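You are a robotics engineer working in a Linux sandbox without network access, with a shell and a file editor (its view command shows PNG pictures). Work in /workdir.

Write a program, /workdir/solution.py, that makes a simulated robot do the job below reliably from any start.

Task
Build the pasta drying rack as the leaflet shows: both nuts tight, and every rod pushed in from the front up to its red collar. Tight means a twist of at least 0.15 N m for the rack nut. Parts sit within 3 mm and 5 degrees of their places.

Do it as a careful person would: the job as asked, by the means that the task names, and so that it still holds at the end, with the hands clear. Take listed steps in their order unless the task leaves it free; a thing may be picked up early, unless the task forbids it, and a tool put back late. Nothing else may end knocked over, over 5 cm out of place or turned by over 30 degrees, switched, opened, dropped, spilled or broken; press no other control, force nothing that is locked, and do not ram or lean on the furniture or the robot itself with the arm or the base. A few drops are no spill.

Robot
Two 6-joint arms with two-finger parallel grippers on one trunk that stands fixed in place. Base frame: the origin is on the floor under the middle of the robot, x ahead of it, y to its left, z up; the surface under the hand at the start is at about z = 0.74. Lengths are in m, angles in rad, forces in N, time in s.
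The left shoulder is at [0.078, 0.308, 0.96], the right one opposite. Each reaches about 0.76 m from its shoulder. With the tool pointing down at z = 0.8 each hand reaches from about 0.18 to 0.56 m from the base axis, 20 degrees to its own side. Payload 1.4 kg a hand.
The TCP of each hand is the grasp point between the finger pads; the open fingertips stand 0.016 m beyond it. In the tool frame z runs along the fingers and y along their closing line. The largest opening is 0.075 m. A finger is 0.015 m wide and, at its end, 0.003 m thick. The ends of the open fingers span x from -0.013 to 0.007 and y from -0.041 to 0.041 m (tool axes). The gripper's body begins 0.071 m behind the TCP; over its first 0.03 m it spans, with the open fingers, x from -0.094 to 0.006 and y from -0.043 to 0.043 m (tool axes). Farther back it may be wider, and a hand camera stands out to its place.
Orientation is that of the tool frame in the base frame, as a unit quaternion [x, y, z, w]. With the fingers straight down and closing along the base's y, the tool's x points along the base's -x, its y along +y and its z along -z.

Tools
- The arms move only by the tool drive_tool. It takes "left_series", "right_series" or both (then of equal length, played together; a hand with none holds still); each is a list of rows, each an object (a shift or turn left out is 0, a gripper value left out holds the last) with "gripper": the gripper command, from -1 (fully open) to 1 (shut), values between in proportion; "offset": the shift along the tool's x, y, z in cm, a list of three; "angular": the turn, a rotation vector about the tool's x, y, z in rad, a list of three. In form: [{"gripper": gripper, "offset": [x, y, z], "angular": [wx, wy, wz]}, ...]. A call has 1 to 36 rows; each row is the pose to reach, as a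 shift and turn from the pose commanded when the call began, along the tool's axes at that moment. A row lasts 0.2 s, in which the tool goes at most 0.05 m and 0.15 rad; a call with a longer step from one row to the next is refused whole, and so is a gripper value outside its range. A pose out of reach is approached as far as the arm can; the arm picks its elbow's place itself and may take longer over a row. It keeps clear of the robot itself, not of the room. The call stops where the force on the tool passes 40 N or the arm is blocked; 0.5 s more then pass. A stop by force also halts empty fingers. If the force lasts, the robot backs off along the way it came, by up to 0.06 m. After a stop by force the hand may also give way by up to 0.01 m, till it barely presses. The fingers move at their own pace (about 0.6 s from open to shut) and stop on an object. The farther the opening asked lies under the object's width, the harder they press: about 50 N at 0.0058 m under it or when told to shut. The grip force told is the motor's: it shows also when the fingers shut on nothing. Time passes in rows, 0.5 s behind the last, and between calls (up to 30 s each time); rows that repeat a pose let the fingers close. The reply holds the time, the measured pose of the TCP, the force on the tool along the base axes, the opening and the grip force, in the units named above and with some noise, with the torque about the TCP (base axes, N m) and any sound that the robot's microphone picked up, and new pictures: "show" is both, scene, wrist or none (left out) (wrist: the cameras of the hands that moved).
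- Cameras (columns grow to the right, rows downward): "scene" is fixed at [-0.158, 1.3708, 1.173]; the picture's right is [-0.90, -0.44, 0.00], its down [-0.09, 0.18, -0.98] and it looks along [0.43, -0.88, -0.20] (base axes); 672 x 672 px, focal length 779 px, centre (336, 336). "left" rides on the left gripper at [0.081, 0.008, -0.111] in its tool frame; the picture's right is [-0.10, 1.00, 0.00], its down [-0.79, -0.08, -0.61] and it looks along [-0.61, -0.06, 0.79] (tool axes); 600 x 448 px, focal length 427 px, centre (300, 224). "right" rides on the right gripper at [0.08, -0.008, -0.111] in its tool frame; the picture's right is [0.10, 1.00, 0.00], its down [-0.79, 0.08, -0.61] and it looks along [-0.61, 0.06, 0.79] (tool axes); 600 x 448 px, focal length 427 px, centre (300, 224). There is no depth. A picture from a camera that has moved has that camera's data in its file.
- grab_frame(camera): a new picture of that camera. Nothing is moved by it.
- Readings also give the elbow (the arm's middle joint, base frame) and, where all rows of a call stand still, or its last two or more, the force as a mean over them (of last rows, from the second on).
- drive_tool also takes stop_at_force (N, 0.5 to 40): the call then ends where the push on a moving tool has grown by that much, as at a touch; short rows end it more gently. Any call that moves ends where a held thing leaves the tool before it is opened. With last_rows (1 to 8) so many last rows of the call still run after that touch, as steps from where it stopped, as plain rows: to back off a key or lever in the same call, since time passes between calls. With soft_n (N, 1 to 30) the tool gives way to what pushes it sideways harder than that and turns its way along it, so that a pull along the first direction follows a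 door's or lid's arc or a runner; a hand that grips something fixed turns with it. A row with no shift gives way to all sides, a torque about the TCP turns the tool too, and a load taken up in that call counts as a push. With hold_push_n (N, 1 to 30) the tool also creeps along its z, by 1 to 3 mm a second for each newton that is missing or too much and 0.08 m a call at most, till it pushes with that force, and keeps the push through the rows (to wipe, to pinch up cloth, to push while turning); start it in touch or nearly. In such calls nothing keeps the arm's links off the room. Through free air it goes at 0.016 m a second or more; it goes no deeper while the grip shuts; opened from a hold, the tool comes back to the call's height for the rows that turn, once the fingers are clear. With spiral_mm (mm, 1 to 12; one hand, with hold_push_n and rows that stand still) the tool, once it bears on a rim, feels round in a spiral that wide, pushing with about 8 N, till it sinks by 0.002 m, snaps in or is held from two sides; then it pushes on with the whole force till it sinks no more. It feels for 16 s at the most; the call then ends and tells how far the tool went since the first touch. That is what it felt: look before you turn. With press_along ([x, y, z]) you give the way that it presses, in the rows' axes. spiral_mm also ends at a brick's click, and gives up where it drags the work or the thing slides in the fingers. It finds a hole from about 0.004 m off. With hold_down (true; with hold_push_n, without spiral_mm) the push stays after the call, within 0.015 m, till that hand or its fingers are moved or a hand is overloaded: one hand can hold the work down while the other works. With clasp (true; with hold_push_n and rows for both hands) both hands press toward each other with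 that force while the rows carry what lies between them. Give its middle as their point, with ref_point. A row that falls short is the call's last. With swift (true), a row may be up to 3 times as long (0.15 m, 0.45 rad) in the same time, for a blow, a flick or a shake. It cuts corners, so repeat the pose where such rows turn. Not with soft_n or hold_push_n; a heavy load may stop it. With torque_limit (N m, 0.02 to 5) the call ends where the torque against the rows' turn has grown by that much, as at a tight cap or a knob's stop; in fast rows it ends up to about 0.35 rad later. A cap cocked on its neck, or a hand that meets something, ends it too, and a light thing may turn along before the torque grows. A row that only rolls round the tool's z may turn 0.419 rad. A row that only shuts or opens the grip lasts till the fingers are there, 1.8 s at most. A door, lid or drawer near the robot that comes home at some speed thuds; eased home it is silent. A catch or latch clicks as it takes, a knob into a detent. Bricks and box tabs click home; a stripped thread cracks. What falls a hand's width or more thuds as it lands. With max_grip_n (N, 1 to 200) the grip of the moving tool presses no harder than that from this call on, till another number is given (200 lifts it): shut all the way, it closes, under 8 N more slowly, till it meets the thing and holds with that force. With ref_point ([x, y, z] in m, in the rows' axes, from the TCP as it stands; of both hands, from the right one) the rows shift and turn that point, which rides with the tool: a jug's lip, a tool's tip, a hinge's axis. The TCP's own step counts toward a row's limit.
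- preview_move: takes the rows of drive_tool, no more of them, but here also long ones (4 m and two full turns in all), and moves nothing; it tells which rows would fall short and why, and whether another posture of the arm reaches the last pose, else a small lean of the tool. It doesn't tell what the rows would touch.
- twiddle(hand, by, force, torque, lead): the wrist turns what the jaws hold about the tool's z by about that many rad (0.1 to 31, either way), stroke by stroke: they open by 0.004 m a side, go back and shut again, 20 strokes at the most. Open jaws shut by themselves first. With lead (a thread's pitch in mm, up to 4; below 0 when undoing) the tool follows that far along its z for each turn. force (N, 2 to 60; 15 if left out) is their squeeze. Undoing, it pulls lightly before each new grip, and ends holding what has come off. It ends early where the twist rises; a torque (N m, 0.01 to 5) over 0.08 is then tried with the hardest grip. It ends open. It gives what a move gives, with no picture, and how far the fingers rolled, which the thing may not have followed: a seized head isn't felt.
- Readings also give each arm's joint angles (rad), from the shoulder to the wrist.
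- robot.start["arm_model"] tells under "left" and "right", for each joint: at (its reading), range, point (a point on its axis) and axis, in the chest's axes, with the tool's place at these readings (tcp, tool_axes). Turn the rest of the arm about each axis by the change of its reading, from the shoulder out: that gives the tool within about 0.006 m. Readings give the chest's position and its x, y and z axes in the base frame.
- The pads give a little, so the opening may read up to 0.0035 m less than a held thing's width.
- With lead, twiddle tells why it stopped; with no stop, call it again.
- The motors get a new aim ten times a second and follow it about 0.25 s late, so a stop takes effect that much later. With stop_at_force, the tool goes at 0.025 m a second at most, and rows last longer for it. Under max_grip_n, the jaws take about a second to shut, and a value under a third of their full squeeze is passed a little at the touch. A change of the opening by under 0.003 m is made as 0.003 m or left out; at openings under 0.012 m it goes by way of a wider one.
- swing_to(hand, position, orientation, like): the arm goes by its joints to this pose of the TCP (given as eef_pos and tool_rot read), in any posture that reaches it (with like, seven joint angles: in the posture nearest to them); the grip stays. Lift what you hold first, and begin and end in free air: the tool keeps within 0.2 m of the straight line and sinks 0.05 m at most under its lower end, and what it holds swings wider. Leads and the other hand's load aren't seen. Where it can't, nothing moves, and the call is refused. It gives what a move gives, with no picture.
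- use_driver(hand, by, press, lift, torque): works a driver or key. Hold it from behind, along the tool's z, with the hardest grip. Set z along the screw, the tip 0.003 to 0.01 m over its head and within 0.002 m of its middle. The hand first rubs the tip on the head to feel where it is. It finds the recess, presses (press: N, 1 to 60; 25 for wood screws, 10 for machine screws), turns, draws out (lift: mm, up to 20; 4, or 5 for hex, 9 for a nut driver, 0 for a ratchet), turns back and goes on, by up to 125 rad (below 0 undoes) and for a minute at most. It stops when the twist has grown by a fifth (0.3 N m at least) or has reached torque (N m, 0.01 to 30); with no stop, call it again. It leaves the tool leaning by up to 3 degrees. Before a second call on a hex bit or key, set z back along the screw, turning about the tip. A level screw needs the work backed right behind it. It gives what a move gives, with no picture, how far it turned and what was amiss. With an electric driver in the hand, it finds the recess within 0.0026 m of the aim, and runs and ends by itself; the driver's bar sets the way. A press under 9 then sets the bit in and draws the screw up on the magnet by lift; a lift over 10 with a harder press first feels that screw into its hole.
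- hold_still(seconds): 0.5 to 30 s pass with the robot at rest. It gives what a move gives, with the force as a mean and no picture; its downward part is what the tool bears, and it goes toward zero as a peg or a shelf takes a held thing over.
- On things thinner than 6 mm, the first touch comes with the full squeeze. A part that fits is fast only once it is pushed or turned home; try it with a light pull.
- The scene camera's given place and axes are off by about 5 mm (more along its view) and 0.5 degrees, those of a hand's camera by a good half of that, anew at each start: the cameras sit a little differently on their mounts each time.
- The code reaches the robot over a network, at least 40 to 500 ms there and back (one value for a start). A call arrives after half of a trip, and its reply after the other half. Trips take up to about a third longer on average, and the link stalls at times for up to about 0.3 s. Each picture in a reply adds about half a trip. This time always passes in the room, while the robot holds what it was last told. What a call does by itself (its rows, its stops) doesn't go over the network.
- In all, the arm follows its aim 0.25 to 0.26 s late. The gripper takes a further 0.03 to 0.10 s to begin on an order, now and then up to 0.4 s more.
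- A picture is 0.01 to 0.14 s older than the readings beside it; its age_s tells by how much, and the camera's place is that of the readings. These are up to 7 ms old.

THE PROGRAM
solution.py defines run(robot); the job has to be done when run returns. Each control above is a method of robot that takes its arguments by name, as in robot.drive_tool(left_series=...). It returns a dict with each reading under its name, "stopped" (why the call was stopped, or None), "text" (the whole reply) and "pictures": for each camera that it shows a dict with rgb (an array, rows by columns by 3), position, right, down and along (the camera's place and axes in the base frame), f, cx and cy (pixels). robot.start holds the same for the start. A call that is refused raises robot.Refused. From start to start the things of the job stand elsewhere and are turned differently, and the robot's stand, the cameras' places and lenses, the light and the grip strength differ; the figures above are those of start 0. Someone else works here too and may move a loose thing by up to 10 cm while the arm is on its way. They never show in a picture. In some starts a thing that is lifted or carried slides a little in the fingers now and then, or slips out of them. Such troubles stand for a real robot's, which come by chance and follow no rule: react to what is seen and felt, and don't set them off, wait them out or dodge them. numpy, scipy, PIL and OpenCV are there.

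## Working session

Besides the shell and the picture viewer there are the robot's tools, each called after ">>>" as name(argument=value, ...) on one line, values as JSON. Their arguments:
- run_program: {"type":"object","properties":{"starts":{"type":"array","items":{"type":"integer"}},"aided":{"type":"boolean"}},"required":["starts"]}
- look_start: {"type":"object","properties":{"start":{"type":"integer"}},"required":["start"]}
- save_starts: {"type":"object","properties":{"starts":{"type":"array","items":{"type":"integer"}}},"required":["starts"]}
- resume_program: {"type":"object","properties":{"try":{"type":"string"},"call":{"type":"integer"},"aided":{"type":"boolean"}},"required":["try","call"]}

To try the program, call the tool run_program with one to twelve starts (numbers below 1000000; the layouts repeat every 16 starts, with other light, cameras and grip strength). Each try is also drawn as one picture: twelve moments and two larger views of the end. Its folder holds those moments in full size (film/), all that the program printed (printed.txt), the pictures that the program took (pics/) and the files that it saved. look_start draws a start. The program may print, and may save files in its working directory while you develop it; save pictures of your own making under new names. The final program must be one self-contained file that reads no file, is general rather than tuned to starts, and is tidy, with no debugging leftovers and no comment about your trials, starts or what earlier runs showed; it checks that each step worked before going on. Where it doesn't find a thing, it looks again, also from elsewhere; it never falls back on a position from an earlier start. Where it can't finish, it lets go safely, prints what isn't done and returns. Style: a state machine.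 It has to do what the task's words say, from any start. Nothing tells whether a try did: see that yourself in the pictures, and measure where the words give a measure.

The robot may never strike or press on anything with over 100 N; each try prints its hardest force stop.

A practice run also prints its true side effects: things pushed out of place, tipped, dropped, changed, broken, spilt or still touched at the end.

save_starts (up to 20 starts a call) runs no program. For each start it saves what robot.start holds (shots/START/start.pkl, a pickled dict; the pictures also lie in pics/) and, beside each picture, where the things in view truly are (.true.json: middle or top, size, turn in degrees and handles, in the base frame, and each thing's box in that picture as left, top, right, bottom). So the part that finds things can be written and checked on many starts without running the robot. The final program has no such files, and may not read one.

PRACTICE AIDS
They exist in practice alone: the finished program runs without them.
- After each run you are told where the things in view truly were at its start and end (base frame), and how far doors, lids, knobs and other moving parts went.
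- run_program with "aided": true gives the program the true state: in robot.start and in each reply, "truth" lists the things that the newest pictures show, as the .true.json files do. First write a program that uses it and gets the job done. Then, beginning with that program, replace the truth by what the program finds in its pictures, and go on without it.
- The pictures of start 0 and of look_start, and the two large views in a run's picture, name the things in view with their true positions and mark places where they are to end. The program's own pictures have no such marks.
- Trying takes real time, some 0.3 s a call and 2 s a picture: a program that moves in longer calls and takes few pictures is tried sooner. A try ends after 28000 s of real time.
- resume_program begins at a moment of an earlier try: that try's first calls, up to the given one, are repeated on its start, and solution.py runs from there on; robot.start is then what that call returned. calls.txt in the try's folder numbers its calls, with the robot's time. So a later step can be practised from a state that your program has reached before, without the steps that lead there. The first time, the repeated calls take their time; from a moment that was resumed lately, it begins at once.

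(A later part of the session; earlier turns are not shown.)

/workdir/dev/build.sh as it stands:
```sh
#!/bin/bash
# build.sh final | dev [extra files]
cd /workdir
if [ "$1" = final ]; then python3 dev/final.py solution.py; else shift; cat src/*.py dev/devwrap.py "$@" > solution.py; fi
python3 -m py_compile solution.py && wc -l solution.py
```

View /workdir/runs/041_start160/film.png

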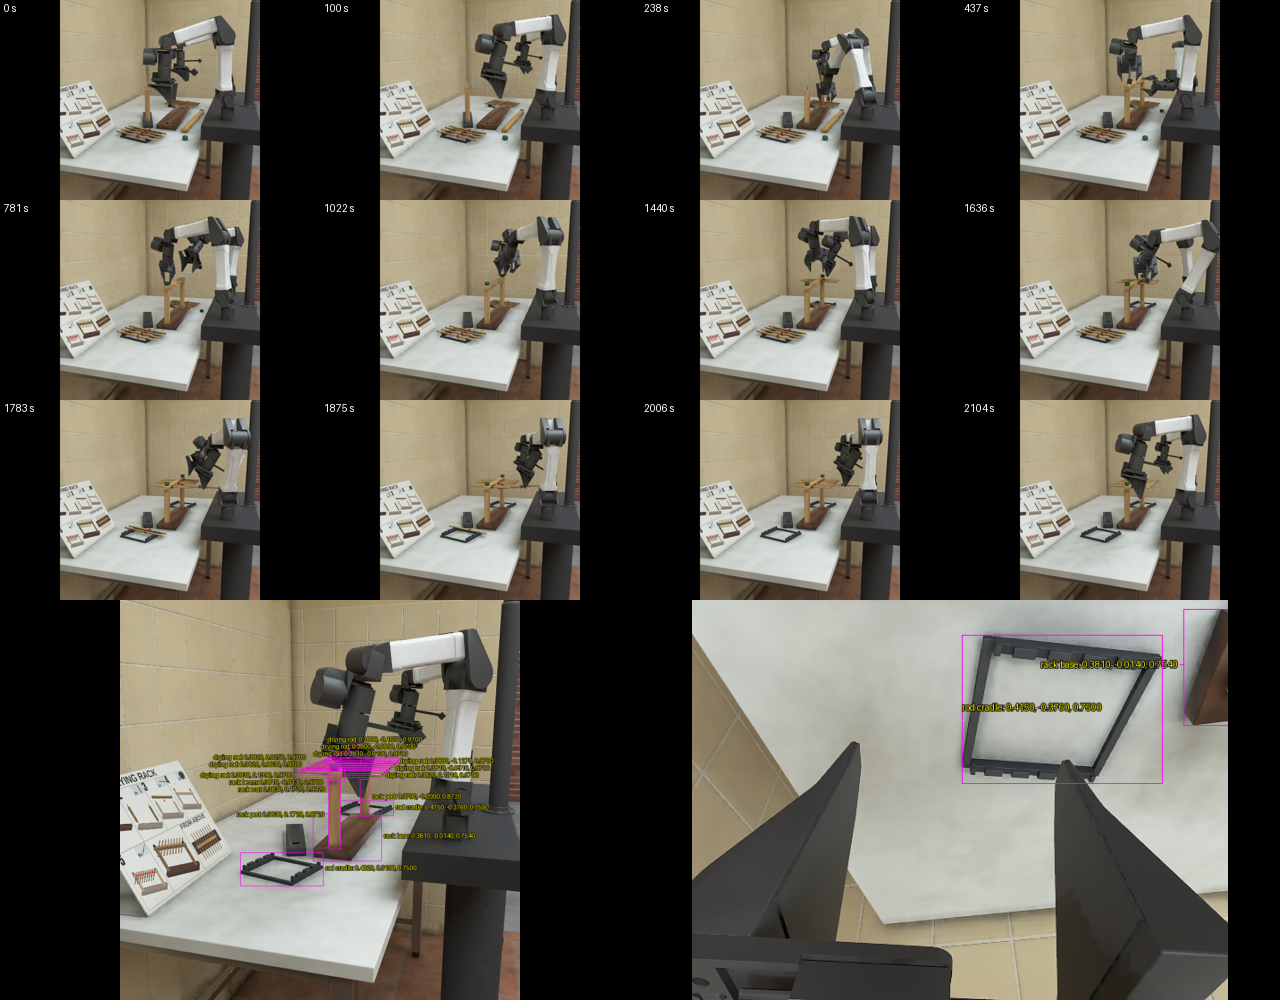

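```bash
cd /workdir && dev/build.sh final && sed -n 1,405p solution.py
```

```text
unused in outline {'eye'}
2547 lines; over 120: []
2547 solution.py
"""Builds the pasta drying rack: two posts, the beam, two nuts, nine rods.

The arms' readings are off by degrees, so the program keeps one Kalman filter over the errors of the
arms and cameras and the poses of all parts. Every picture updates it by fitting the parts' outlines.
Motions are planned in the filter's frame, in which the table top is level. A state machine (class
Job) takes the leaflet's steps in order and checks each one before it goes on.
"""
import contextlib
import itertools
from collections import namedtuple

import cv2
import numpy as np
from scipy.ndimage import map_coordinates
from scipy.spatial import ConvexHull
from scipy.spatial.transform import Rotation

SIDES = ("left", "right")
EX, EY, EZ = np.eye(3)
DEG = np.pi / 180

# Sizes of the parts (m).
TABLE = 0.74
BASE_SIZE = np.array([0.43, 0.11, 0.028])
BEAM_SIZE = np.array([0.41, 0.03, 0.024])
REST_SIZE = np.array([0.26, 0.056, 0.026])
HALF_SPAN, SOCKET = 0.186, 0.0193
POST_SIDE, POST_LENGTH = 0.026, 0.19
TENON_SIDE, TENON_LENGTH = 0.0185, 0.018
STUD_RADIUS, STUD_LENGTH = 0.003, 0.036
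STUD_FREE = STUD_LENGTH - BEAM_SIZE[2]
NUT_RADIUS, NUT_HEIGHT, THREAD, PITCH = 0.0137, 0.02, 0.0062, 0.001
ROD_RADIUS, ROD_HALF, ROD_LEVEL = 0.005, 0.12, TABLE + 0.019
COLLAR_RADIUS, COLLAR_BACK, COLLAR_FRONT = 0.008, -0.021, -0.015
ROD_STROKE = ROD_HALF + BEAM_SIZE[1] / 2
HOLES = 0.038 * np.arange(-4, 5)
HOLE_WIDTH, BORE_WIDTH, CHAMFER = 0.0106, 0.007, 0.0018
MAX_OPENING = 0.075
LONG_AXIS = {"post": 2, "beam": 0, "nut": 2, "rod": 0}
MASS = {"post": 0.1, "beam": 0.18, "nut": 0.01, "rod": 0.015}


class Setback(Exception):
    """A step did not work."""


# ---------------------------------------------------------------- geometry

def turn(vector):
    return cv2.Rodrigues(np.array(vector, float).reshape(3, 1))[0]


def rotvec(matrix):
    return Rotation.from_matrix(matrix).as_rotvec()


def pose(position=(0, 0, 0), rotation=None):
    result = np.eye(4)
    result[:3, 3] = position
    if rotation is not None:
        result[:3, :3] = rotation
    return result


def nudge(six):
    return pose(six[:3], turn(six[3:]))


def inverse(frame):
    return pose(-frame[:3, :3].T @ frame[:3, 3], frame[:3, :3].T)


def apply(frame, points):
    return np.asarray(points) @ frame[:3, :3].T + frame[:3, 3]


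def shifted(frame, shift):
    return pose(frame[:3, 3] + shift, frame[:3, :3])


def turned(frame, vector, pivot):
    rotation = turn(vector)
    return pose(pivot - rotation @ pivot, rotation) @ frame


def difference(goal, frame):
    """Shift and rotation vector, in world axes, that take frame to goal."""
    return np.r_[goal[:3, 3] - frame[:3, 3], rotvec(goal[:3, :3] @ frame[:3, :3].T)]


def cross(a, b):
    a, b = np.asarray(a), np.asarray(b)
    return a[..., [1, 2, 0]] * b[..., [2, 0, 1]] - a[..., [2, 0, 1]] * b[..., [1, 2, 0]]


def adjoint(frame):
    """Maps a small motion in the frame's own axes to a twist about the world's origin."""
    result = np.zeros((6, 6))
    result[:3, :3] = result[3:, 3:] = frame[:3, :3]
    result[:3, 3:] = cross(frame[:3, 3], frame[:3, :3].T).T
    return result


def norm(vector):
    return float(np.linalg.norm(vector))


def unit(vector):
    return np.asarray(vector) / (np.linalg.norm(vector, axis=-1, keepdims=True) + 1e-12)


def heading(vector):
    return float(np.arctan2(vector[1], vector[0]))


def wrap(angle, period=2 * np.pi):
    return (angle + period / 2) % period - period / 2


def cheapest(options):
    """The option whose first entry, its cost, is least; None if there is none."""
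    return min(options, key=lambda option: option[0], default=None)


def ranked(options):
    return sorted(options, key=lambda option: option[0])


def ramp(value, zero, one):
    return np.clip((value - zero) / (one - zero), 0, 1)


def flat(x, y, z, yaw):
    return pose((x, y, z), turn(yaw * EZ))


def along_x(position, way):
    """A frame whose x runs along way and whose y is level."""
    return flat(*position, heading(way)) @ pose(rotation=turn(-np.arcsin(unit(way)[2]) * EY))


def hand_axes(yaw, pitch, roll=0.0):
    """Fingers down and closing along y, then leant forward by pitch and swung round by yaw."""
    return turn(yaw * EZ) @ turn(-pitch * EY) @ np.diag([-1.0, 1, -1]) @ turn(roll * EZ)


def corners(low, high):
    return np.array(list(itertools.product(*zip(low, high))), float)


def prism(start, end, radius):
    axis = unit(np.subtract(end, start))
    side = unit(cross(axis, np.eye(3)[np.argmin(np.abs(axis))]))
    angles = np.arange(8)[:, None] * np.pi / 4
    ring = radius * (np.cos(angles) * side + np.sin(angles) * cross(axis, side))
    return np.vstack([ring + start, ring + end])


# ---------------------------------------------------------------- pictures and outlines

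def likeness(colours, kind):
    """How well white-balanced colours fit a material, from 0 to 1."""
    red, green, blue = (colours[..., i] + 3 for i in range(3))
    warm, yellow = np.log(red / green), np.log(green / blue)
    if kind == "wood":
        return ramp(yellow, 0.15, 0.3) * ramp(warm, 0.05, 0.12) * ramp(warm - yellow, 0.05, -0.05)
    if kind == "lit wood":
        return likeness(colours, "wood") * ramp(red, 100, 130)
    if kind == "brown":
        return (ramp(warm, 0.05, 0.18) * ramp(warm - yellow, -0.12, 0.0) * ramp(red, 190, 150)
                * ramp(warm - yellow, 0.8, 0.6))
    if kind == "red":
        return ramp(warm, 0.5, 0.75) * ramp(warm - yellow, 0.35, 0.55)
    if kind == "green":
        return ramp(warm, -0.15, -0.35) * ramp(yellow, -0.05, 0.05)
    if kind == "greenish":
        return ramp(warm, 0.06, -0.15) * ramp(green, 150, 110)
    return ramp(np.abs(warm), 0.2, 0.1) * ramp(np.abs(yellow), 0.25, 0.15) * ramp(green, 115, 85)


def camera_pose(data):
    axes = Rotation.from_matrix(np.array([data["right"], data["down"], data["along"]]).T)
    return pose(data["position"], axes.as_matrix())


class Picture:
    def __init__(self, camera, data, cast=1.0):
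        self.camera = camera
        self.focal = data["f"]
        self.centre = np.array([data["cx"], data["cy"]]) - 0.5
        self.told = self.frame = camera_pose(data)
        self.posture = None
        self.image = (np.asarray(data["rgb"]) / cast).astype(np.float32)
        self.depth = np.zeros(self.image.shape[:2], np.float32)

    def colour_cast(self):
        """The tint of the white table top."""
        grid = np.mgrid[0.22:0.6:0.004, -0.5:0.5:0.004, TABLE:TABLE + 1].T[0]
        colours = self.sample(self.project(apply(inverse(self.frame), grid)), self.image).reshape(-1, 3)
        top = colours.max(1)
        grey = colours[(colours.min(1) > 0.75 * top) & (top > 90) & (top < 252)]
        if len(grey) < 100:
            return 1.0
        grey = grey[grey[:, 2] >= np.percentile(grey[:, 2], 60)]
        return np.median(grey / grey.mean(1, keepdims=True), 0)

    def project(self, points):
        """Pixels of points that are given in the camera's axes."""
        return self.centre + self.focal * points[..., :2] / np.maximum(points[..., 2:], 1e-3)

    def sample(self, pixels, layer):
        return cv2.remap(layer, pixels.astype(np.float32), None, cv2.INTER_LINEAR)

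    def is_free(self, pixels, depths):
        """Whether what lies at these pixels and depths is in the picture and not behind the robot."""
        column, row = (np.clip(pixels[..., i].round().astype(int), 0, self.depth.shape[1 - i] - 1) for i in range(2))
        return (self.depth[row, column] > depths) & (depths > 0.03)

    def covered_by(self, points):
        """Which pixels a convex body covers, and its least depth."""
        points, covered = apply(inverse(self.frame), points), np.zeros(self.depth.shape, np.uint8)
        front, back = points[points[:, 2] > 0.02], points[points[:, 2] <= 0.02]
        if len(front):
            share = (front[:, None, 2:] - 0.02) / (front[:, None, 2:] - back[:, 2:])
            cut = (front[:, None] + share * (back - front[:, None])).reshape(-1, 3)
            pixels = self.project(np.vstack([front, cut])).round().astype(np.int32)
            cv2.fillConvexPoly(covered, cv2.convexHull(pixels), 1)
        return covered > 0, points[:, 2].min()

    def mask_out(self, hulls):
        """Notes for each pixel how near the robot comes in it."""
        self.depth[:] = 0
        self.depth[2:-2, 2:-2] = 10
        for covered, depth in map(self.covered_by, hulls):
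            self.depth[covered] = np.minimum(self.depth[covered], depth)
        self.depth = cv2.erode(self.depth, np.ones((7, 7), np.uint8))

    def find_edges(self, pixels, depths, normals, shape, reaches):
        """Offsets and scores of the best edges of a material along each normal, within its reach, and
        whether no edge can be expected there since the background is of the same colour."""
        reach = np.ceil(reaches.max())
        along = np.arange(-reach - 4, reach + 4.01, 0.5)
        line = pixels[:, None] + along[:, None] * normals[:, None]
        tangents = normals[:, None, ::-1] * [1, -1]
        colours = sum(self.sample(line + k * tangents, self.image) for k in (-1.5, 0, 1.5)) / 3
        colours = cv2.GaussianBlur(colours, (5, 1), 1.0)
        slope = np.linalg.norm(colours[:, 9:-7] - colours[:, 7:-9], axis=2)
        alike = likeness(colours, shape.kind)
        score = ramp(slope / (colours[:, 8:-8].mean(2) + 20), 0.02, 0.2) ** 0.5
        score *= (alike[:, 1:-15] + alike[:, 3:-13]) / 2
        if shape.outer:
            score *= 1 - 0.45 * (alike[:, 15:-1] + alike[:, 13:-3])
        else:
            score *= colours[:, 4:-12].mean(2) > colours[:, 12:-4].mean(2)
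        peak = np.zeros(slope.shape, bool)
        peak[:, 1:-1] = (slope[:, 1:-1] >= slope[:, :-2]) & (slope[:, 1:-1] > slope[:, 2:])
        peak &= slope >= 0.6 * cv2.dilate(slope, np.ones((1, 11), np.uint8))
        peak &= self.is_free(line[:, 8:-8], depths[:, None]) & (np.abs(along[8:-8]) <= reaches[:, None] + 1)
        fine = np.zeros_like(slope)
        bend = np.minimum(slope[:, :-2] - 2 * slope[:, 1:-1] + slope[:, 2:], -1e-6)
        fine[:, 1:-1] = 0.25 * (slope[:, :-2] - slope[:, 2:]) / bend
        best = np.argsort(-score * peak, 1)[:, :4]
        inside, outside = alike[:, len(along) // 2 - 6], alike[:, len(along) // 2 + 6]
        return (np.take_along_axis(along[8:-8] + fine * peak, best, 1), np.take_along_axis(score * peak, best, 1),
                shape.outer & (inside > 0.4) & (outside > 0.4))


class Shape:
    """A piece of a part. outline(eye) gives edge points, their directions and outward directions."""
    outer = True
    half = None

    def __init__(self, kind, frame):
        self.kind, self.frame = kind, frame

    def hides(self, eye, points):
        rays = points - eye + 1e-12
        near, far = (-self.half - eye) / rays, (self.half - eye) / rays
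        enter, leave = np.minimum(near, far).max(1), np.maximum(near, far).min(1)
        return (enter < leave) & (leave > 0) & (enter < 1 - 0.002 / np.linalg.norm(rays, axis=1))

    def distance(self, points):
        excess = np.abs(points) - self.half
        return np.linalg.norm(np.maximum(excess, 0), axis=1) + np.minimum(excess.max(1), 0)

    def corners(self, frame):
        return apply(frame @ self.frame, corners(-self.half, self.half))

    def cloud(self):
        ticks = [np.linspace(-h, h, int(2 * h / 0.012) + 2) for h in self.half]
        points = np.array(list(itertools.product(*ticks)))
        return points[(np.abs(np.abs(points) - self.half) < 1e-9).sum(1) >= 2]


class Box(Shape):
    """The sides of a glossy box mirror the table, so only the edges of its top count."""

    def __init__(self, kind, size, centre=(0, 0, 0), bevel=0.0015, spacing=0.007, glossy=False):
        super().__init__(kind, pose(centre))
        self.half, self.bevel, self.spacing, self.glossy = np.array(size) / 2, bevel, spacing, glossy

    def outline(self, eye):
        pieces = []
        for k, a, b in itertools.product(range(3), (-1, 1), (-1, 1)):
            i, j = (k + 1) % 3, (k + 2) % 3
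            along, out = np.eye(3)[k], a * np.eye(3)[i] + b * np.eye(3)[j]
            middle = out * (self.half - self.bevel)
            facing = (out * eye - self.half)[[i, j]] / norm(eye - middle)
            if facing.min() > 0 or facing.max() < 0.12 or (self.glossy and out[2] <= 0):
                continue
            normal = unit(cross(along, middle - eye))
            normal *= np.sign(normal @ out)
            count = max(4, int(2 * self.half[k] / self.spacing))
            steps = np.linspace(-1, 1, count)[:, None] * (self.half[k] - 0.003)
            pieces.append((middle + self.bevel * normal + steps * along,
                           np.tile(along, (count, 1)), np.tile(normal, (count, 1))))
        return pieces


class Cylinder(Shape):
    def __init__(self, kind, radius, low, high, axes=None, bevel=0.0):
        super().__init__(kind, pose(rotation=axes) @ pose((0, 0, (low + high) / 2)))
        self.radius, self.bevel = radius, bevel
        self.half = np.array([0.9 * radius, 0.9 * radius, (high - low) / 2])

    def outline(self, eye):
        toward, half = heading(eye), self.half[2]
        wide = np.arccos(min(1, self.radius / (np.hypot(*eye[:2]) + 1e-9)))
        count = max(3, int(half / 0.0035))
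        heights = np.linspace(-1, 1, count)[:, None] * (half - min(0.003, half / 2))
        pieces = []
        for angle in (toward - wide, toward + wide):
            out = np.tile([np.cos(angle), np.sin(angle), 0], (count, 1))
            pieces.append((out * self.radius + heights * EZ, np.tile(EZ, (count, 1)), out))
        for end in (-1, 1):
            facing = end * eye[2] > half
            angles = toward + (np.linspace(wide + 0.4, 2 * np.pi - wide - 0.4, 9) if facing
                               else np.linspace(-wide, wide, 7) * 0.7)
            out = np.stack([np.cos(angles), np.sin(angles), 0 * angles], 1)
            pieces.append((out * (self.radius - self.bevel) + end * half * EZ, cross(EZ, out), out + end * EZ))
        return pieces


class Opening(Shape):
    """The rims of a row of holes, square or round, along x in a face whose normal is the frame's z."""
    outer = False

    def __init__(self, kind, width, frame, places, square=False):
        super().__init__(kind, frame)
        angles = np.repeat(np.arange(4), 5) * np.pi / 2 if square else np.arange(8) * np.pi / 4
        self.out = np.stack([np.cos(angles), np.sin(angles), 0 * angles], 1)
        self.rim = self.out * width / 2
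        if square:
            self.rim += np.tile(np.linspace(-0.32, 0.32, 5), 4)[:, None] * width * cross(EZ, self.out)
        self.middles, self.width = np.outer(places, EX), width
        self.steepest = 0.3 if square else 0.62

    def outline(self, eye):
        return [(middle + self.rim, cross(EZ, self.out), -self.out) for middle in self.middles
                if unit(eye - middle)[2] > self.steepest and norm(eye - middle) < 45 * self.width]


class Fingers(Shape):
    """The outline of the fully open fingers, in the tool's axes, as the hand's own camera sees it."""
    EDGES = np.array([((-0.0657, 0.0429, -0.035), (-0.0302, 0.0404, 0.003)),
                      ((0.0006, 0.0441, 0.0169), (0.0002, 0.0481, -0.0036)),
                      ((0.0002, 0.0481, -0.0036), (0.0011, 0.0608, -0.0364))])

    def outline(self, eye):
        return [(np.linspace(*edge * [1, sign, 1], 16)[2:-2], np.tile((edge[1] - edge[0]) * [1, sign, 1], (12, 1)),
                 np.tile(out * sign * EY, (12, 1))) for sign in (-1, 1) for edge, out in zip(self.EDGES, (-1, 1, 1))]


def shapes_of(kind):
    """Base, beam, rest and rod have their origin in the middle and their length along x; a post has it
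    at its shoulder and a nut at its foot, with z up."""
    lengthwise = turn(np.pi / 2 * EY)
    if kind == "base":
        return [Box("brown", BASE_SIZE, bevel=0.001, glossy=True),
                Opening("brown", SOCKET, pose(BASE_SIZE[2] / 2 * EZ), (-HALF_SPAN, HALF_SPAN), square=True)]
    if kind == "beam":
        shapes = [Box("wood", BEAM_SIZE)]
        for quarter in range(4):
            places, width, depth = (HOLES, HOLE_WIDTH, BEAM_SIZE[1]) if quarter % 2 else (
                (-HALF_SPAN, HALF_SPAN), BORE_WIDTH, BEAM_SIZE[2])
            face = pose(rotation=turn(quarter * np.pi / 2 * EX)) @ pose((depth / 2 - CHAMFER) * EZ)
            shapes.append(Opening("wood", width, face, places))
        return shapes
    if kind == "fingers":
        return [Fingers("dark", np.eye(4))]
    if kind == "rest":
        return [Box("dark", REST_SIZE)]
    if kind == "post":
        return [Box("wood", (POST_SIDE, POST_SIDE, POST_LENGTH), (0, 0, POST_LENGTH / 2), 0.002, 0.005),
                Box("wood", (TENON_SIDE, TENON_SIDE, TENON_LENGTH), (0, 0, -TENON_LENGTH / 2), 0.0015, 0.003),
                Cylinder(None, STUD_RADIUS, POST_LENGTH, POST_LENGTH + STUD_LENGTH)]
    if kind == "nut":
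        return [Cylinder("greenish", NUT_RADIUS, 0.0053, 0.017), Cylinder("greenish", 0.0097, 0, 0.004),
                Cylinder(None, 0.008, 0.017, NUT_HEIGHT)]
    return [Cylinder("wood", ROD_RADIUS, -ROD_HALF, ROD_HALF, lengthwise, 0.001),
            Cylinder("red", COLLAR_RADIUS, COLLAR_BACK, COLLAR_FRONT, lengthwise)]


ROBOT_STAND = [Box(None, (0.26, 0.9, 0.08), (0.035, 0, 0.82)), Box(None, (0.09, 0.09, 0.8), (-0.05, 0, 1.25))]
KEEP_OUT = ROBOT_STAND + [Box(None, (0.12, 0.1, 0.06), (0.06, side * 0.308, 0.88)) for side in (-1, 1)]
```

```bash
cd /workdir && cat src/30_arm.py | grep -v "^ *dbg("
```

```text
# ---------------------------------------------------------------- arms

class Hull:
    def __init__(self, points):
        hull = ConvexHull(points)
        self.points = np.array(points, float)[hull.vertices]
        self.planes = np.unique(hull.equations.round(5), axis=0)
        self.centre = self.points.mean(0)
        pairs = {tuple(sorted(pair)) for face in hull.simplices for pair in itertools.combinations(face, 2)}
        skin = np.vstack([np.linspace(points[a], points[b], int(norm(points[a] - points[b]) / 0.025) + 2)
                          for a, b in pairs])
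        self.skin = skin[np.unique((skin / 0.02).round(), axis=0, return_index=True)[1]]
        self.radius = np.linalg.norm(self.points - self.centre, axis=1).max()

    def distance(self, points):
        near = points[((points - self.centre) ** 2).sum(1) < (self.radius + 0.04) ** 2]
        return (near @ self.planes[:, :3].T + self.planes[:, 3]).max(1).min() if len(near) else 0.04


def finger_hulls(sign):
    def section(z, front, thick):
        return corners((front, 0, z), (0.007, sign * thick, z))
    return [Hull(np.vstack([section(0.016, -0.013, 0.003), section(-0.012, -0.03, 0.009)])),
            Hull(np.vstack([section(-0.012, -0.03, 0.009), section(-0.055, -0.094, 0.027)])),
            Hull(corners((-0.094, -sign * 0.045, -0.072), (0.007, sign * 0.026, -0.058)))]


class Arm:
    """Kinematics, error model and motion of one arm.

    The errors are: shift (3) and tilt (2) of the mount, joint offsets (6), sag of joints 2 to 5 (4),
    play of joint 1 (1), slop that changes as the joints move (6), and the camera's seat (6)."""
    ERROR_MEAN = np.r_[0.005, 0, 0, 0, -0.018, np.zeros(6), 0.0006, 0.0006, 0.006, 0.01, 0.0025, np.zeros(12)]
    ERROR_SPREAD = np.r_[0.01, 0.005, 0.005, 0.008, 0.012, 0.015, 0.02, 0.02, 0.04, 0.04, 0.03,
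                         0.0004, 0.0004, 0.002, 0.004, 0.0007,
                         0.001, 0.0008, 0.0008, 0.0015, 0.0015, 0.0015, 0.002, 0.002, 0.004, [0.005] * 3]
    SLOP = slice(16, 22)
    FRICTION = np.array([0.005, 0.009, 0.009, 0.007, 0.0055, 0.0065])
    BACKLASH = np.array([0, 0.006, 0, 0.002, 0.0013, 0])
    STIFFNESS = np.array([80, 80, 80, 10, 10, 10])
    LEAST_ELBOW = 0.54
    FINGERS = {sign: finger_hulls(sign) for sign in (-1, 1)}

    def __init__(self, robot, side, errors):
        self.robot, self.side, self.errors, self.partner = robot, side, errors, None
        self.sign = 1 if side == "left" else -1
        start = robot.start
        model = start["arm_model"][side]
        chest = pose(start["chest position"], np.array(start["chest axes"]).T)
        self.live = [i for i, axis in enumerate(model["axis"]) if any(axis)]
        self.rest, self.limits = np.array(model["at"])[self.live], np.array(model["range"])[self.live]
        self.limits[2, 0] = self.LEAST_ELBOW
        self.points = apply(chest, model["point"])[self.live]
        self.axes = unit(np.array(model["axis"])[self.live] @ chest[:3, :3].T)
        self.tool_rest = chest @ pose(model["tcp"], Rotation.from_matrix(np.array(model["tool_axes"]).T).as_matrix())
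        self.seat = inverse(self.tool_rest) @ camera_pose(start["pictures"][side])
        self.wrist = self.points[4] + self.axes[4] * ((self.points[5] - self.points[4]) @ self.axes[4])
        point, out = self.points, unit(self.points[4] - self.tool_rest[:3, 3]) @ self.axes[4]
        forearm = point[3] - point[2]
        outward = cross(self.axes[2], unit(forearm))
        knuckle = point[2] + 0.06 * forearm + 0.058 * outward * np.sign(outward @ (point[2] - point[1]))
        self.link_hulls = [(1, Hull(prism(point[1] - 0.03 * unit(point[2] - point[1]), point[2], 0.044))),
                           (2, Hull(np.vstack([prism(knuckle, point[3], 0.037), prism(point[2], knuckle, 0.042)]))),
                           (3, Hull(prism(point[3], point[4], 0.04))),
                           (3, Hull(prism(point[4], point[4] + 0.055 * np.sign(out) * self.axes[4], 0.036)))]
        self.hand_hulls = [Hull(corners((-0.094, -0.045, -0.101), (0.007, 0.045, -0.071))),
                           Hull(prism((-0.044, 0, -0.1), (-0.044, 0, -0.205), 0.036))]
        self.camera_hull = Hull(np.vstack([apply(self.seat, corners((-0.016, -0.016, -0.03), (0.016, 0.016, 0))),
                                           prism((-0.02, 0, -0.115), (-0.02, 0, -0.13), 0.008)]))
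        self.joints = self.command = self.rest.copy()
        self.play, self.load, self.travel = 0.0, 0.0, np.zeros(6)
        self.grip = self.retreat = None
        self.adrift = False
        self.read(start)

    def chain(self, joints):
        """Motions of the links from the rest posture, with the joints' points and axes."""
        links, frame = np.empty((6, 4, 4)), np.eye(4)
        for i in range(6):
            frame = links[i] = frame @ turned(np.eye(4), self.axes[i] * (joints[i] - self.rest[i]), self.points[i])
        rotations = links[:, :3, :3]
        return (links, np.einsum("nij,nj->ni", rotations, self.points) + links[:, :3, 3],
                np.einsum("nij,nj->ni", rotations, self.axes))

    def nominal(self, joints):
        links, points, axes = self.chain(joints)
        return links[5] @ self.tool_rest, points, axes

    def lead_of_wrist(self, joints):
        """How far the wrist is ahead of the first joint's axis. On that axis a tool pose leaves the posture open."""
        links = self.chain(joints)[0]
        ahead = unit(cross(self.axes[0], cross(self.wrist - self.points[0], self.axes[0])))
        return (apply(inverse(links[0]) @ links[3], self.wrist) - self.points[0]) @ ahead

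    def weight_torques(self, joints):
        tool, points, axes = self.nominal(joints)
        places = np.array([points[1], (points[1] + points[2]) / 2, (points[2] + points[3]) / 2, points[4], points[5],
                           apply(tool, (-0.04, 0, -0.085)), tool[:3, 3]])
        weights = 9.81 * np.array([0, 1.3, 1.0, 0.45, 0.4, 0.7, self.load])
        beyond = np.cumsum(weights[::-1])[::-1][:6, None]
        moments = np.cumsum((places * weights[:, None])[::-1], 0)[::-1][:6] - beyond * points
        return (cross(moments, -EZ) * axes).sum(1)

    def true_chain(self, joints, play=None):
        errors = self.errors
        torques = self.weight_torques(joints)
        angles = joints + errors[5:11] + errors[self.SLOP] + self.BACKLASH * np.tanh(torques / 0.03)
        angles[1:5] += errors[11:15] * torques[1:5]
        angles[0] -= errors[15] * (self.play if play is None else play)
        mount = shifted(turned(np.eye(4), np.r_[errors[3:5], 0], self.points[0]), errors[:3])
        links, points, axes = self.chain(angles)
        return mount @ links, apply(mount, points), axes @ mount[:3, :3].T

    def true(self, joints, play=None):
        links, points, axes = self.true_chain(joints, play)
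        return links[5] @ self.tool_rest, points, axes

    def tool(self):
        return self.true(self.joints)[0]

    def camera_seat(self):
        return self.seat @ nudge(self.errors[22:])

    def sensitivity(self, joints, play):
        """The tool's twist for a change in each error."""
        _, points, axes = self.true(joints, play)
        screws = np.hstack([cross(points, axes), axes]).T
        return np.hstack([adjoint(pose(self.points[0]))[:, :5], screws,
                          (screws * self.weight_torques(joints))[:, 1:5], -play * screws[:, :1], screws,
                          np.zeros((6, 6))])

    def jacobian(self, joints, point=None):
        tool, points, axes = self.true(joints)
        return np.hstack([cross(axes, (tool[:3, 3] if point is None else point) - points), axes]).T

    def give(self, joints, force, point=None, twist=0.0):
        """How far the commands must lead the joints for the tool to exert a force and a twist about the vertical."""
        return self.jacobian(joints, point).T @ np.r_[force, twist * EZ] / self.STIFFNESS

    def sag(self, joints):
        return self.give(joints, 9.81 * self.load * EZ)

    def guess(self, goal):
        """The posture of the faultless arm for a tool pose, in closed form; None if it is far out of reach."""
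        def angle(axis, old, new):
            return np.arctan2(axis @ cross(old, new), old @ new - (axis @ old) * (axis @ new))

        points, axes, normal = self.points, self.axes, self.axes[1]
        motion = goal @ inverse(self.tool_rest)
        swing = angle(axes[0], self.wrist - points[0], apply(motion, self.wrist) - points[0])
        motion = turned(motion, -swing * axes[0], points[0])
        roller = motion[:3, :3] @ axes[5]
        pitch = angle(normal, cross(normal, axes[5]), cross(normal, roller))
        pitched = turn(pitch * normal)
        span = apply(motion, self.wrist) - pitched @ (self.wrist - points[3]) - points[1]
        upper, lower, span = (way - normal * (way @ normal) for way in (*np.diff(points[1:4], axis=0), span))
        cosine = (span @ span - upper @ upper - lower @ lower) / (2 * norm(upper) * norm(lower))
        if abs(cosine) > 1.03:
            return None
        bent = angle(normal, upper, lower)
        elbow = np.sign(bent) * np.arccos(np.clip(cosine, -0.99, 0.99)) - bent
        shoulder = angle(normal, upper + turn(elbow * normal) @ lower, span)
        yaw = angle(axes[4], axes[5], pitched.T @ roller)
        roll = angle(axes[5], axes[4], (pitched @ turn(yaw * axes[4])).T @ motion[:3, :3] @ axes[4])
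        changes = np.array([swing, shoulder, elbow, pitch - shoulder - elbow, yaw, roll])
        changes[1:4] *= np.sign(axes[1:4] @ normal)
        middle = self.limits.mean(1)
        joints = middle + wrap(self.rest + changes - middle)
        return joints if (np.abs(joints - middle) < self.limits[:, 1] - middle + 0.08).all() else None

    def solve(self, goal, seed=None, model=None, margin=0.04):
        """Joint readings at which the tool is at goal, or None."""
        model = model or (lambda joints: self.true(joints, 0))
        seed = self.guess(goal) if seed is None else seed
        if seed is None:
            return None
        joints, scale = np.array(seed, float), np.array([1, 1, 1, 0.25, 0.25, 0.25])
        last = np.inf
        for count in range(30):
            tool, points, axes = model(joints)
            miss = difference(goal, tool) * scale
            if norm(miss) < 3e-5:
                return joints
            if count > 7 and norm(miss) > 0.9 * last:
                break
            last = norm(miss)
            slopes = np.hstack([cross(axes, tool[:3, 3] - points), axes]) * scale
            step = np.linalg.solve(slopes @ slopes.T + (1e-6 + 0.02 * last ** 2) * np.eye(6), slopes @ miss)
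            joints = np.clip(joints + step / max(1, np.abs(step).max() / 0.5),
                             self.limits[:, 0] + margin, self.limits[:, 1] - margin)
        return None

    def line(self, goals, seed=None, step=0.02):
        """Joints along straight pieces through the goals, from seed on; None if one is out of reach."""
        path = [self.joints if seed is None else seed]
        frame = self.true(path[0], 0)[0]
        for goal in goals:
            change = difference(goal, frame)
            count = max(1, int(np.ceil(max(norm(change[:3]) / step, norm(change[3:]) / (5 * step)))))
            for share in np.arange(1, count + 1) / count:
                joints = self.solve(pose(frame[:3, 3] + share * change[:3], turn(share * change[3:]) @ frame[:3, :3]),
                                    path[-1], margin=0.015)
                if joints is None or np.abs(joints - path[-1]).max() > 0.5:
                    return None
                path.append(joints)
            frame = goal
        return path[1:]

    def hand(self, tool, opening):
        """(frame, hull) of the fingers and the hand."""
        return ([(tool @ pose(sign * opening / 2 * EY), hull) for sign in (-1, 1) for hull in self.FINGERS[sign]]
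                + [(tool, hull) for hull in self.hand_hulls])

    def hulls(self, joints=None, opening=None):
        """(frame, hull) of the fingers, the hand, the links and, last, the camera."""
        links = self.true_chain(self.joints if joints is None else joints)[0]
        tool = links[5] @ self.tool_rest
        return (self.hand(tool, self.opening if opening is None else opening)
                + [(links[i], hull) for i, hull in self.link_hulls] + [(tool, self.camera_hull)])

    def hand_gap(self, other_tool, opening):
        """The distance to the other hand at a pose in this tool's axes, with both open that far."""
        own, other = (arm.hand(tool, opening) + [(tool, arm.camera_hull)]
                      for arm, tool in ((self, np.eye(4)), (self.partner, other_tool)))
        cloud = np.vstack([apply(frame, hull.skin) for frame, hull in other])
        return min(hull.distance(apply(inverse(frame), cloud)) for frame, hull in own)

    def read(self, reply):
        joints = np.array(reply[self.side + "_joint angles"])[self.live]
        tool, points, axes = self.nominal(joints)
        joints += np.linalg.pinv(cross(axes, tool[:3, 3] - points).T) @ (reply[self.side + "_eef_pos"] - tool[:3, 3])
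        self.note(joints)
        self.opening = reply[self.side + "_grip_width"]
        self.force = np.array(reply[self.side + "_ft_force"])
        self.torque = np.array(reply[self.side + "_ft_torque"])

    def note(self, joints):
        self.play = float(np.clip(self.play + (joints[0] - self.joints[0]) / 0.003, -1, 1))
        self.travel += np.maximum(np.abs(joints - self.joints) - 0.0005, 0)
        self.joints = joints

    def drive(self, path, opening=None, pace=1.0, push=0.0):
        """Follows a joint path, slowly at its ends and bends, leading each joint by its friction and the push."""
        path = np.vstack([self.joints, path])
        tools = [self.nominal(joints)[0] for joints in path]
        rows = [max(norm(change[:3]) / 0.03, norm(change[3:]) / 0.1, np.abs(b - a).max() / 0.11) + 1e-9
                for change, a, b in zip(map(difference, tools[1:], tools), path[1:], path)]
        steps = np.diff(path, axis=0)
        sizes = np.linalg.norm(steps[1:], axis=1) * np.linalg.norm(steps[:-1], axis=1)
        bends = np.r_[0, (sizes - (steps[1:] * steps[:-1]).sum(1)) / (sizes + 1e-4)]
        marks = np.r_[0, np.cumsum(rows + 3 * bends)] / pace
        count = int(np.ceil(marks[-1] + (1.2 if marks[-1] > 0.5 else 0)))
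        speeds = np.minimum(1, np.minimum(np.arange(1, count + 1), np.arange(count, 0, -1)) * 0.45)
        times = np.cumsum(speeds) / speeds.sum() * marks[-1]
        aims = np.stack([np.interp(times, marks, column) for column in path.T], 1)
        weight, commands = 9.81 * self.load * EZ + push, []
        ahead = np.clip(self.command - self.joints - self.give(self.joints, weight), -self.FRICTION, self.FRICTION)
        for before, aim in zip(np.vstack([self.joints, aims]), aims):
            share = np.clip(np.abs(aim - before) / 0.002, 0, 1)
            ahead = (1 - share) * ahead + share * np.sign(aim - before) * self.FRICTION
            commands.append(aim + ahead + self.give(aim, weight))
        for aim in aims[:-1]:
            self.note(aim)
        return self.send(commands + commands[-1:], opening)

    def send(self, commands, opening=None, **options):
        """Sends joint commands as rows of drive_tool. Returns why they were cut short, or None."""
        steps = []
        for old, new in zip([self.command] + commands, commands):
            change = difference(self.nominal(new)[0], self.nominal(old)[0])
            steps += list(np.linspace(old, new, int(max(norm(change[:3]) / 0.045, norm(change[3:]) / 0.135)) + 2)[1:])
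        for first in range(0, len(steps), 36):
            origin = inverse(self.nominal(self.command)[0])
            rows = []
            for joints in steps[first:first + 36]:
                step = origin @ self.nominal(joints)[0]
                rows.append({"offset": (100 * step[:3, 3]).tolist(), "angular": rotvec(step[:3, :3]).tolist()})
                if opening is not None:
                    rows[-1]["gripper"] = float(np.clip(1 - 2 * opening / MAX_OPENING, -1, 1))
            reply = self.robot.drive_tool(**{self.side + "_series": rows}, **options)
            self.command = np.array(joints)
            self.read(reply)
            self.partner.read(reply)
            is_short = "out of reach" in reply["text"]
            self.adrift |= is_short
            if reply["stopped"] or (is_short and np.abs(self.joints - joints).max() > 0.04):
                for arm in (self, self.partner):
                    arm.command, arm.adrift = arm.joints + arm.sag(arm.joints), True
                return reply["stopped"] or "a pose was out of reach"
        return None

    def anchor(self):
        """Rows count from the commanded pose, which a stop leaves unknown. This sets it to where the arm is."""
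        self.command, like = self.joints.copy(), np.zeros(7)
        tool, like[self.live] = self.nominal(self.joints)[0], self.joints
        with contextlib.suppress(self.robot.Refused):
            self.read(self.robot.swing_to(hand=self.side, position=tool[:3, 3].tolist(), like=like.tolist(),
                                          orientation=Rotation.from_matrix(tool[:3, :3]).as_quat().tolist()))
            self.adrift = False

    def lean(self, joints, force, point=None, rows=3, twist=0.0):
        """Aims at a posture, or with None stays, while exerting a force at a point."""
        joints = self.joints if joints is None else joints
        way = np.clip((joints - self.joints) / 0.004, -1, 1)
        command = joints + 0.7 * way * self.FRICTION + self.give(joints, force, point, twist) + self.sag(joints)
        rows = max(rows, int(np.abs(command - self.command).max() / 0.06) + 1)
        return self.send(list(np.linspace(self.command, command, rows + 1)[1:]))

    def relax(self):
        self.lean(None, 0 * EZ)

    def set_fingers(self, opening, force=200):
        self.send([self.command] * 3, opening, max_grip_n=force)
        return self.opening

    def settle(self, goal, point=None, close=0.0008, square=0.012, tries=6):
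        """Creeps up on a goal against the joints' friction; point is where the miss is measured."""
        point = goal[:3, 3] if point is None else point
        lever = apply(inverse(goal), point)
        sag = self.sag(self.joints)
        for count in range(tries + 1):
            tool = self.tool()
            miss = np.r_[point - apply(tool, lever), difference(goal, tool)[3:]]
            if (norm(miss[:3]) < close and norm(miss[3:]) < square) or count == tries:
                return norm(miss[:3])
            step = np.linalg.lstsq(self.jacobian(self.joints, point), miss, rcond=0.01)[0]
            way, ahead = np.sign(step), self.command - self.joints - sag
            ahead += way * np.clip(0.6 * self.FRICTION - way * ahead, 0, 2.4 * self.FRICTION)
            self.send([np.where(np.abs(step) > 0.0005, self.joints + step + ahead + sag, self.command)] * 2)
```

```bash
cd /workdir && grep -nE "open\(|pickle|dbg|truth|import os|start [0-9]|trial[s ]" solution.py; md5sum solution.py; cp solution.py dev/final_v1.py
```

```text
bda315ba8e19581432b8e6aac90dfaf3  solution.py
```

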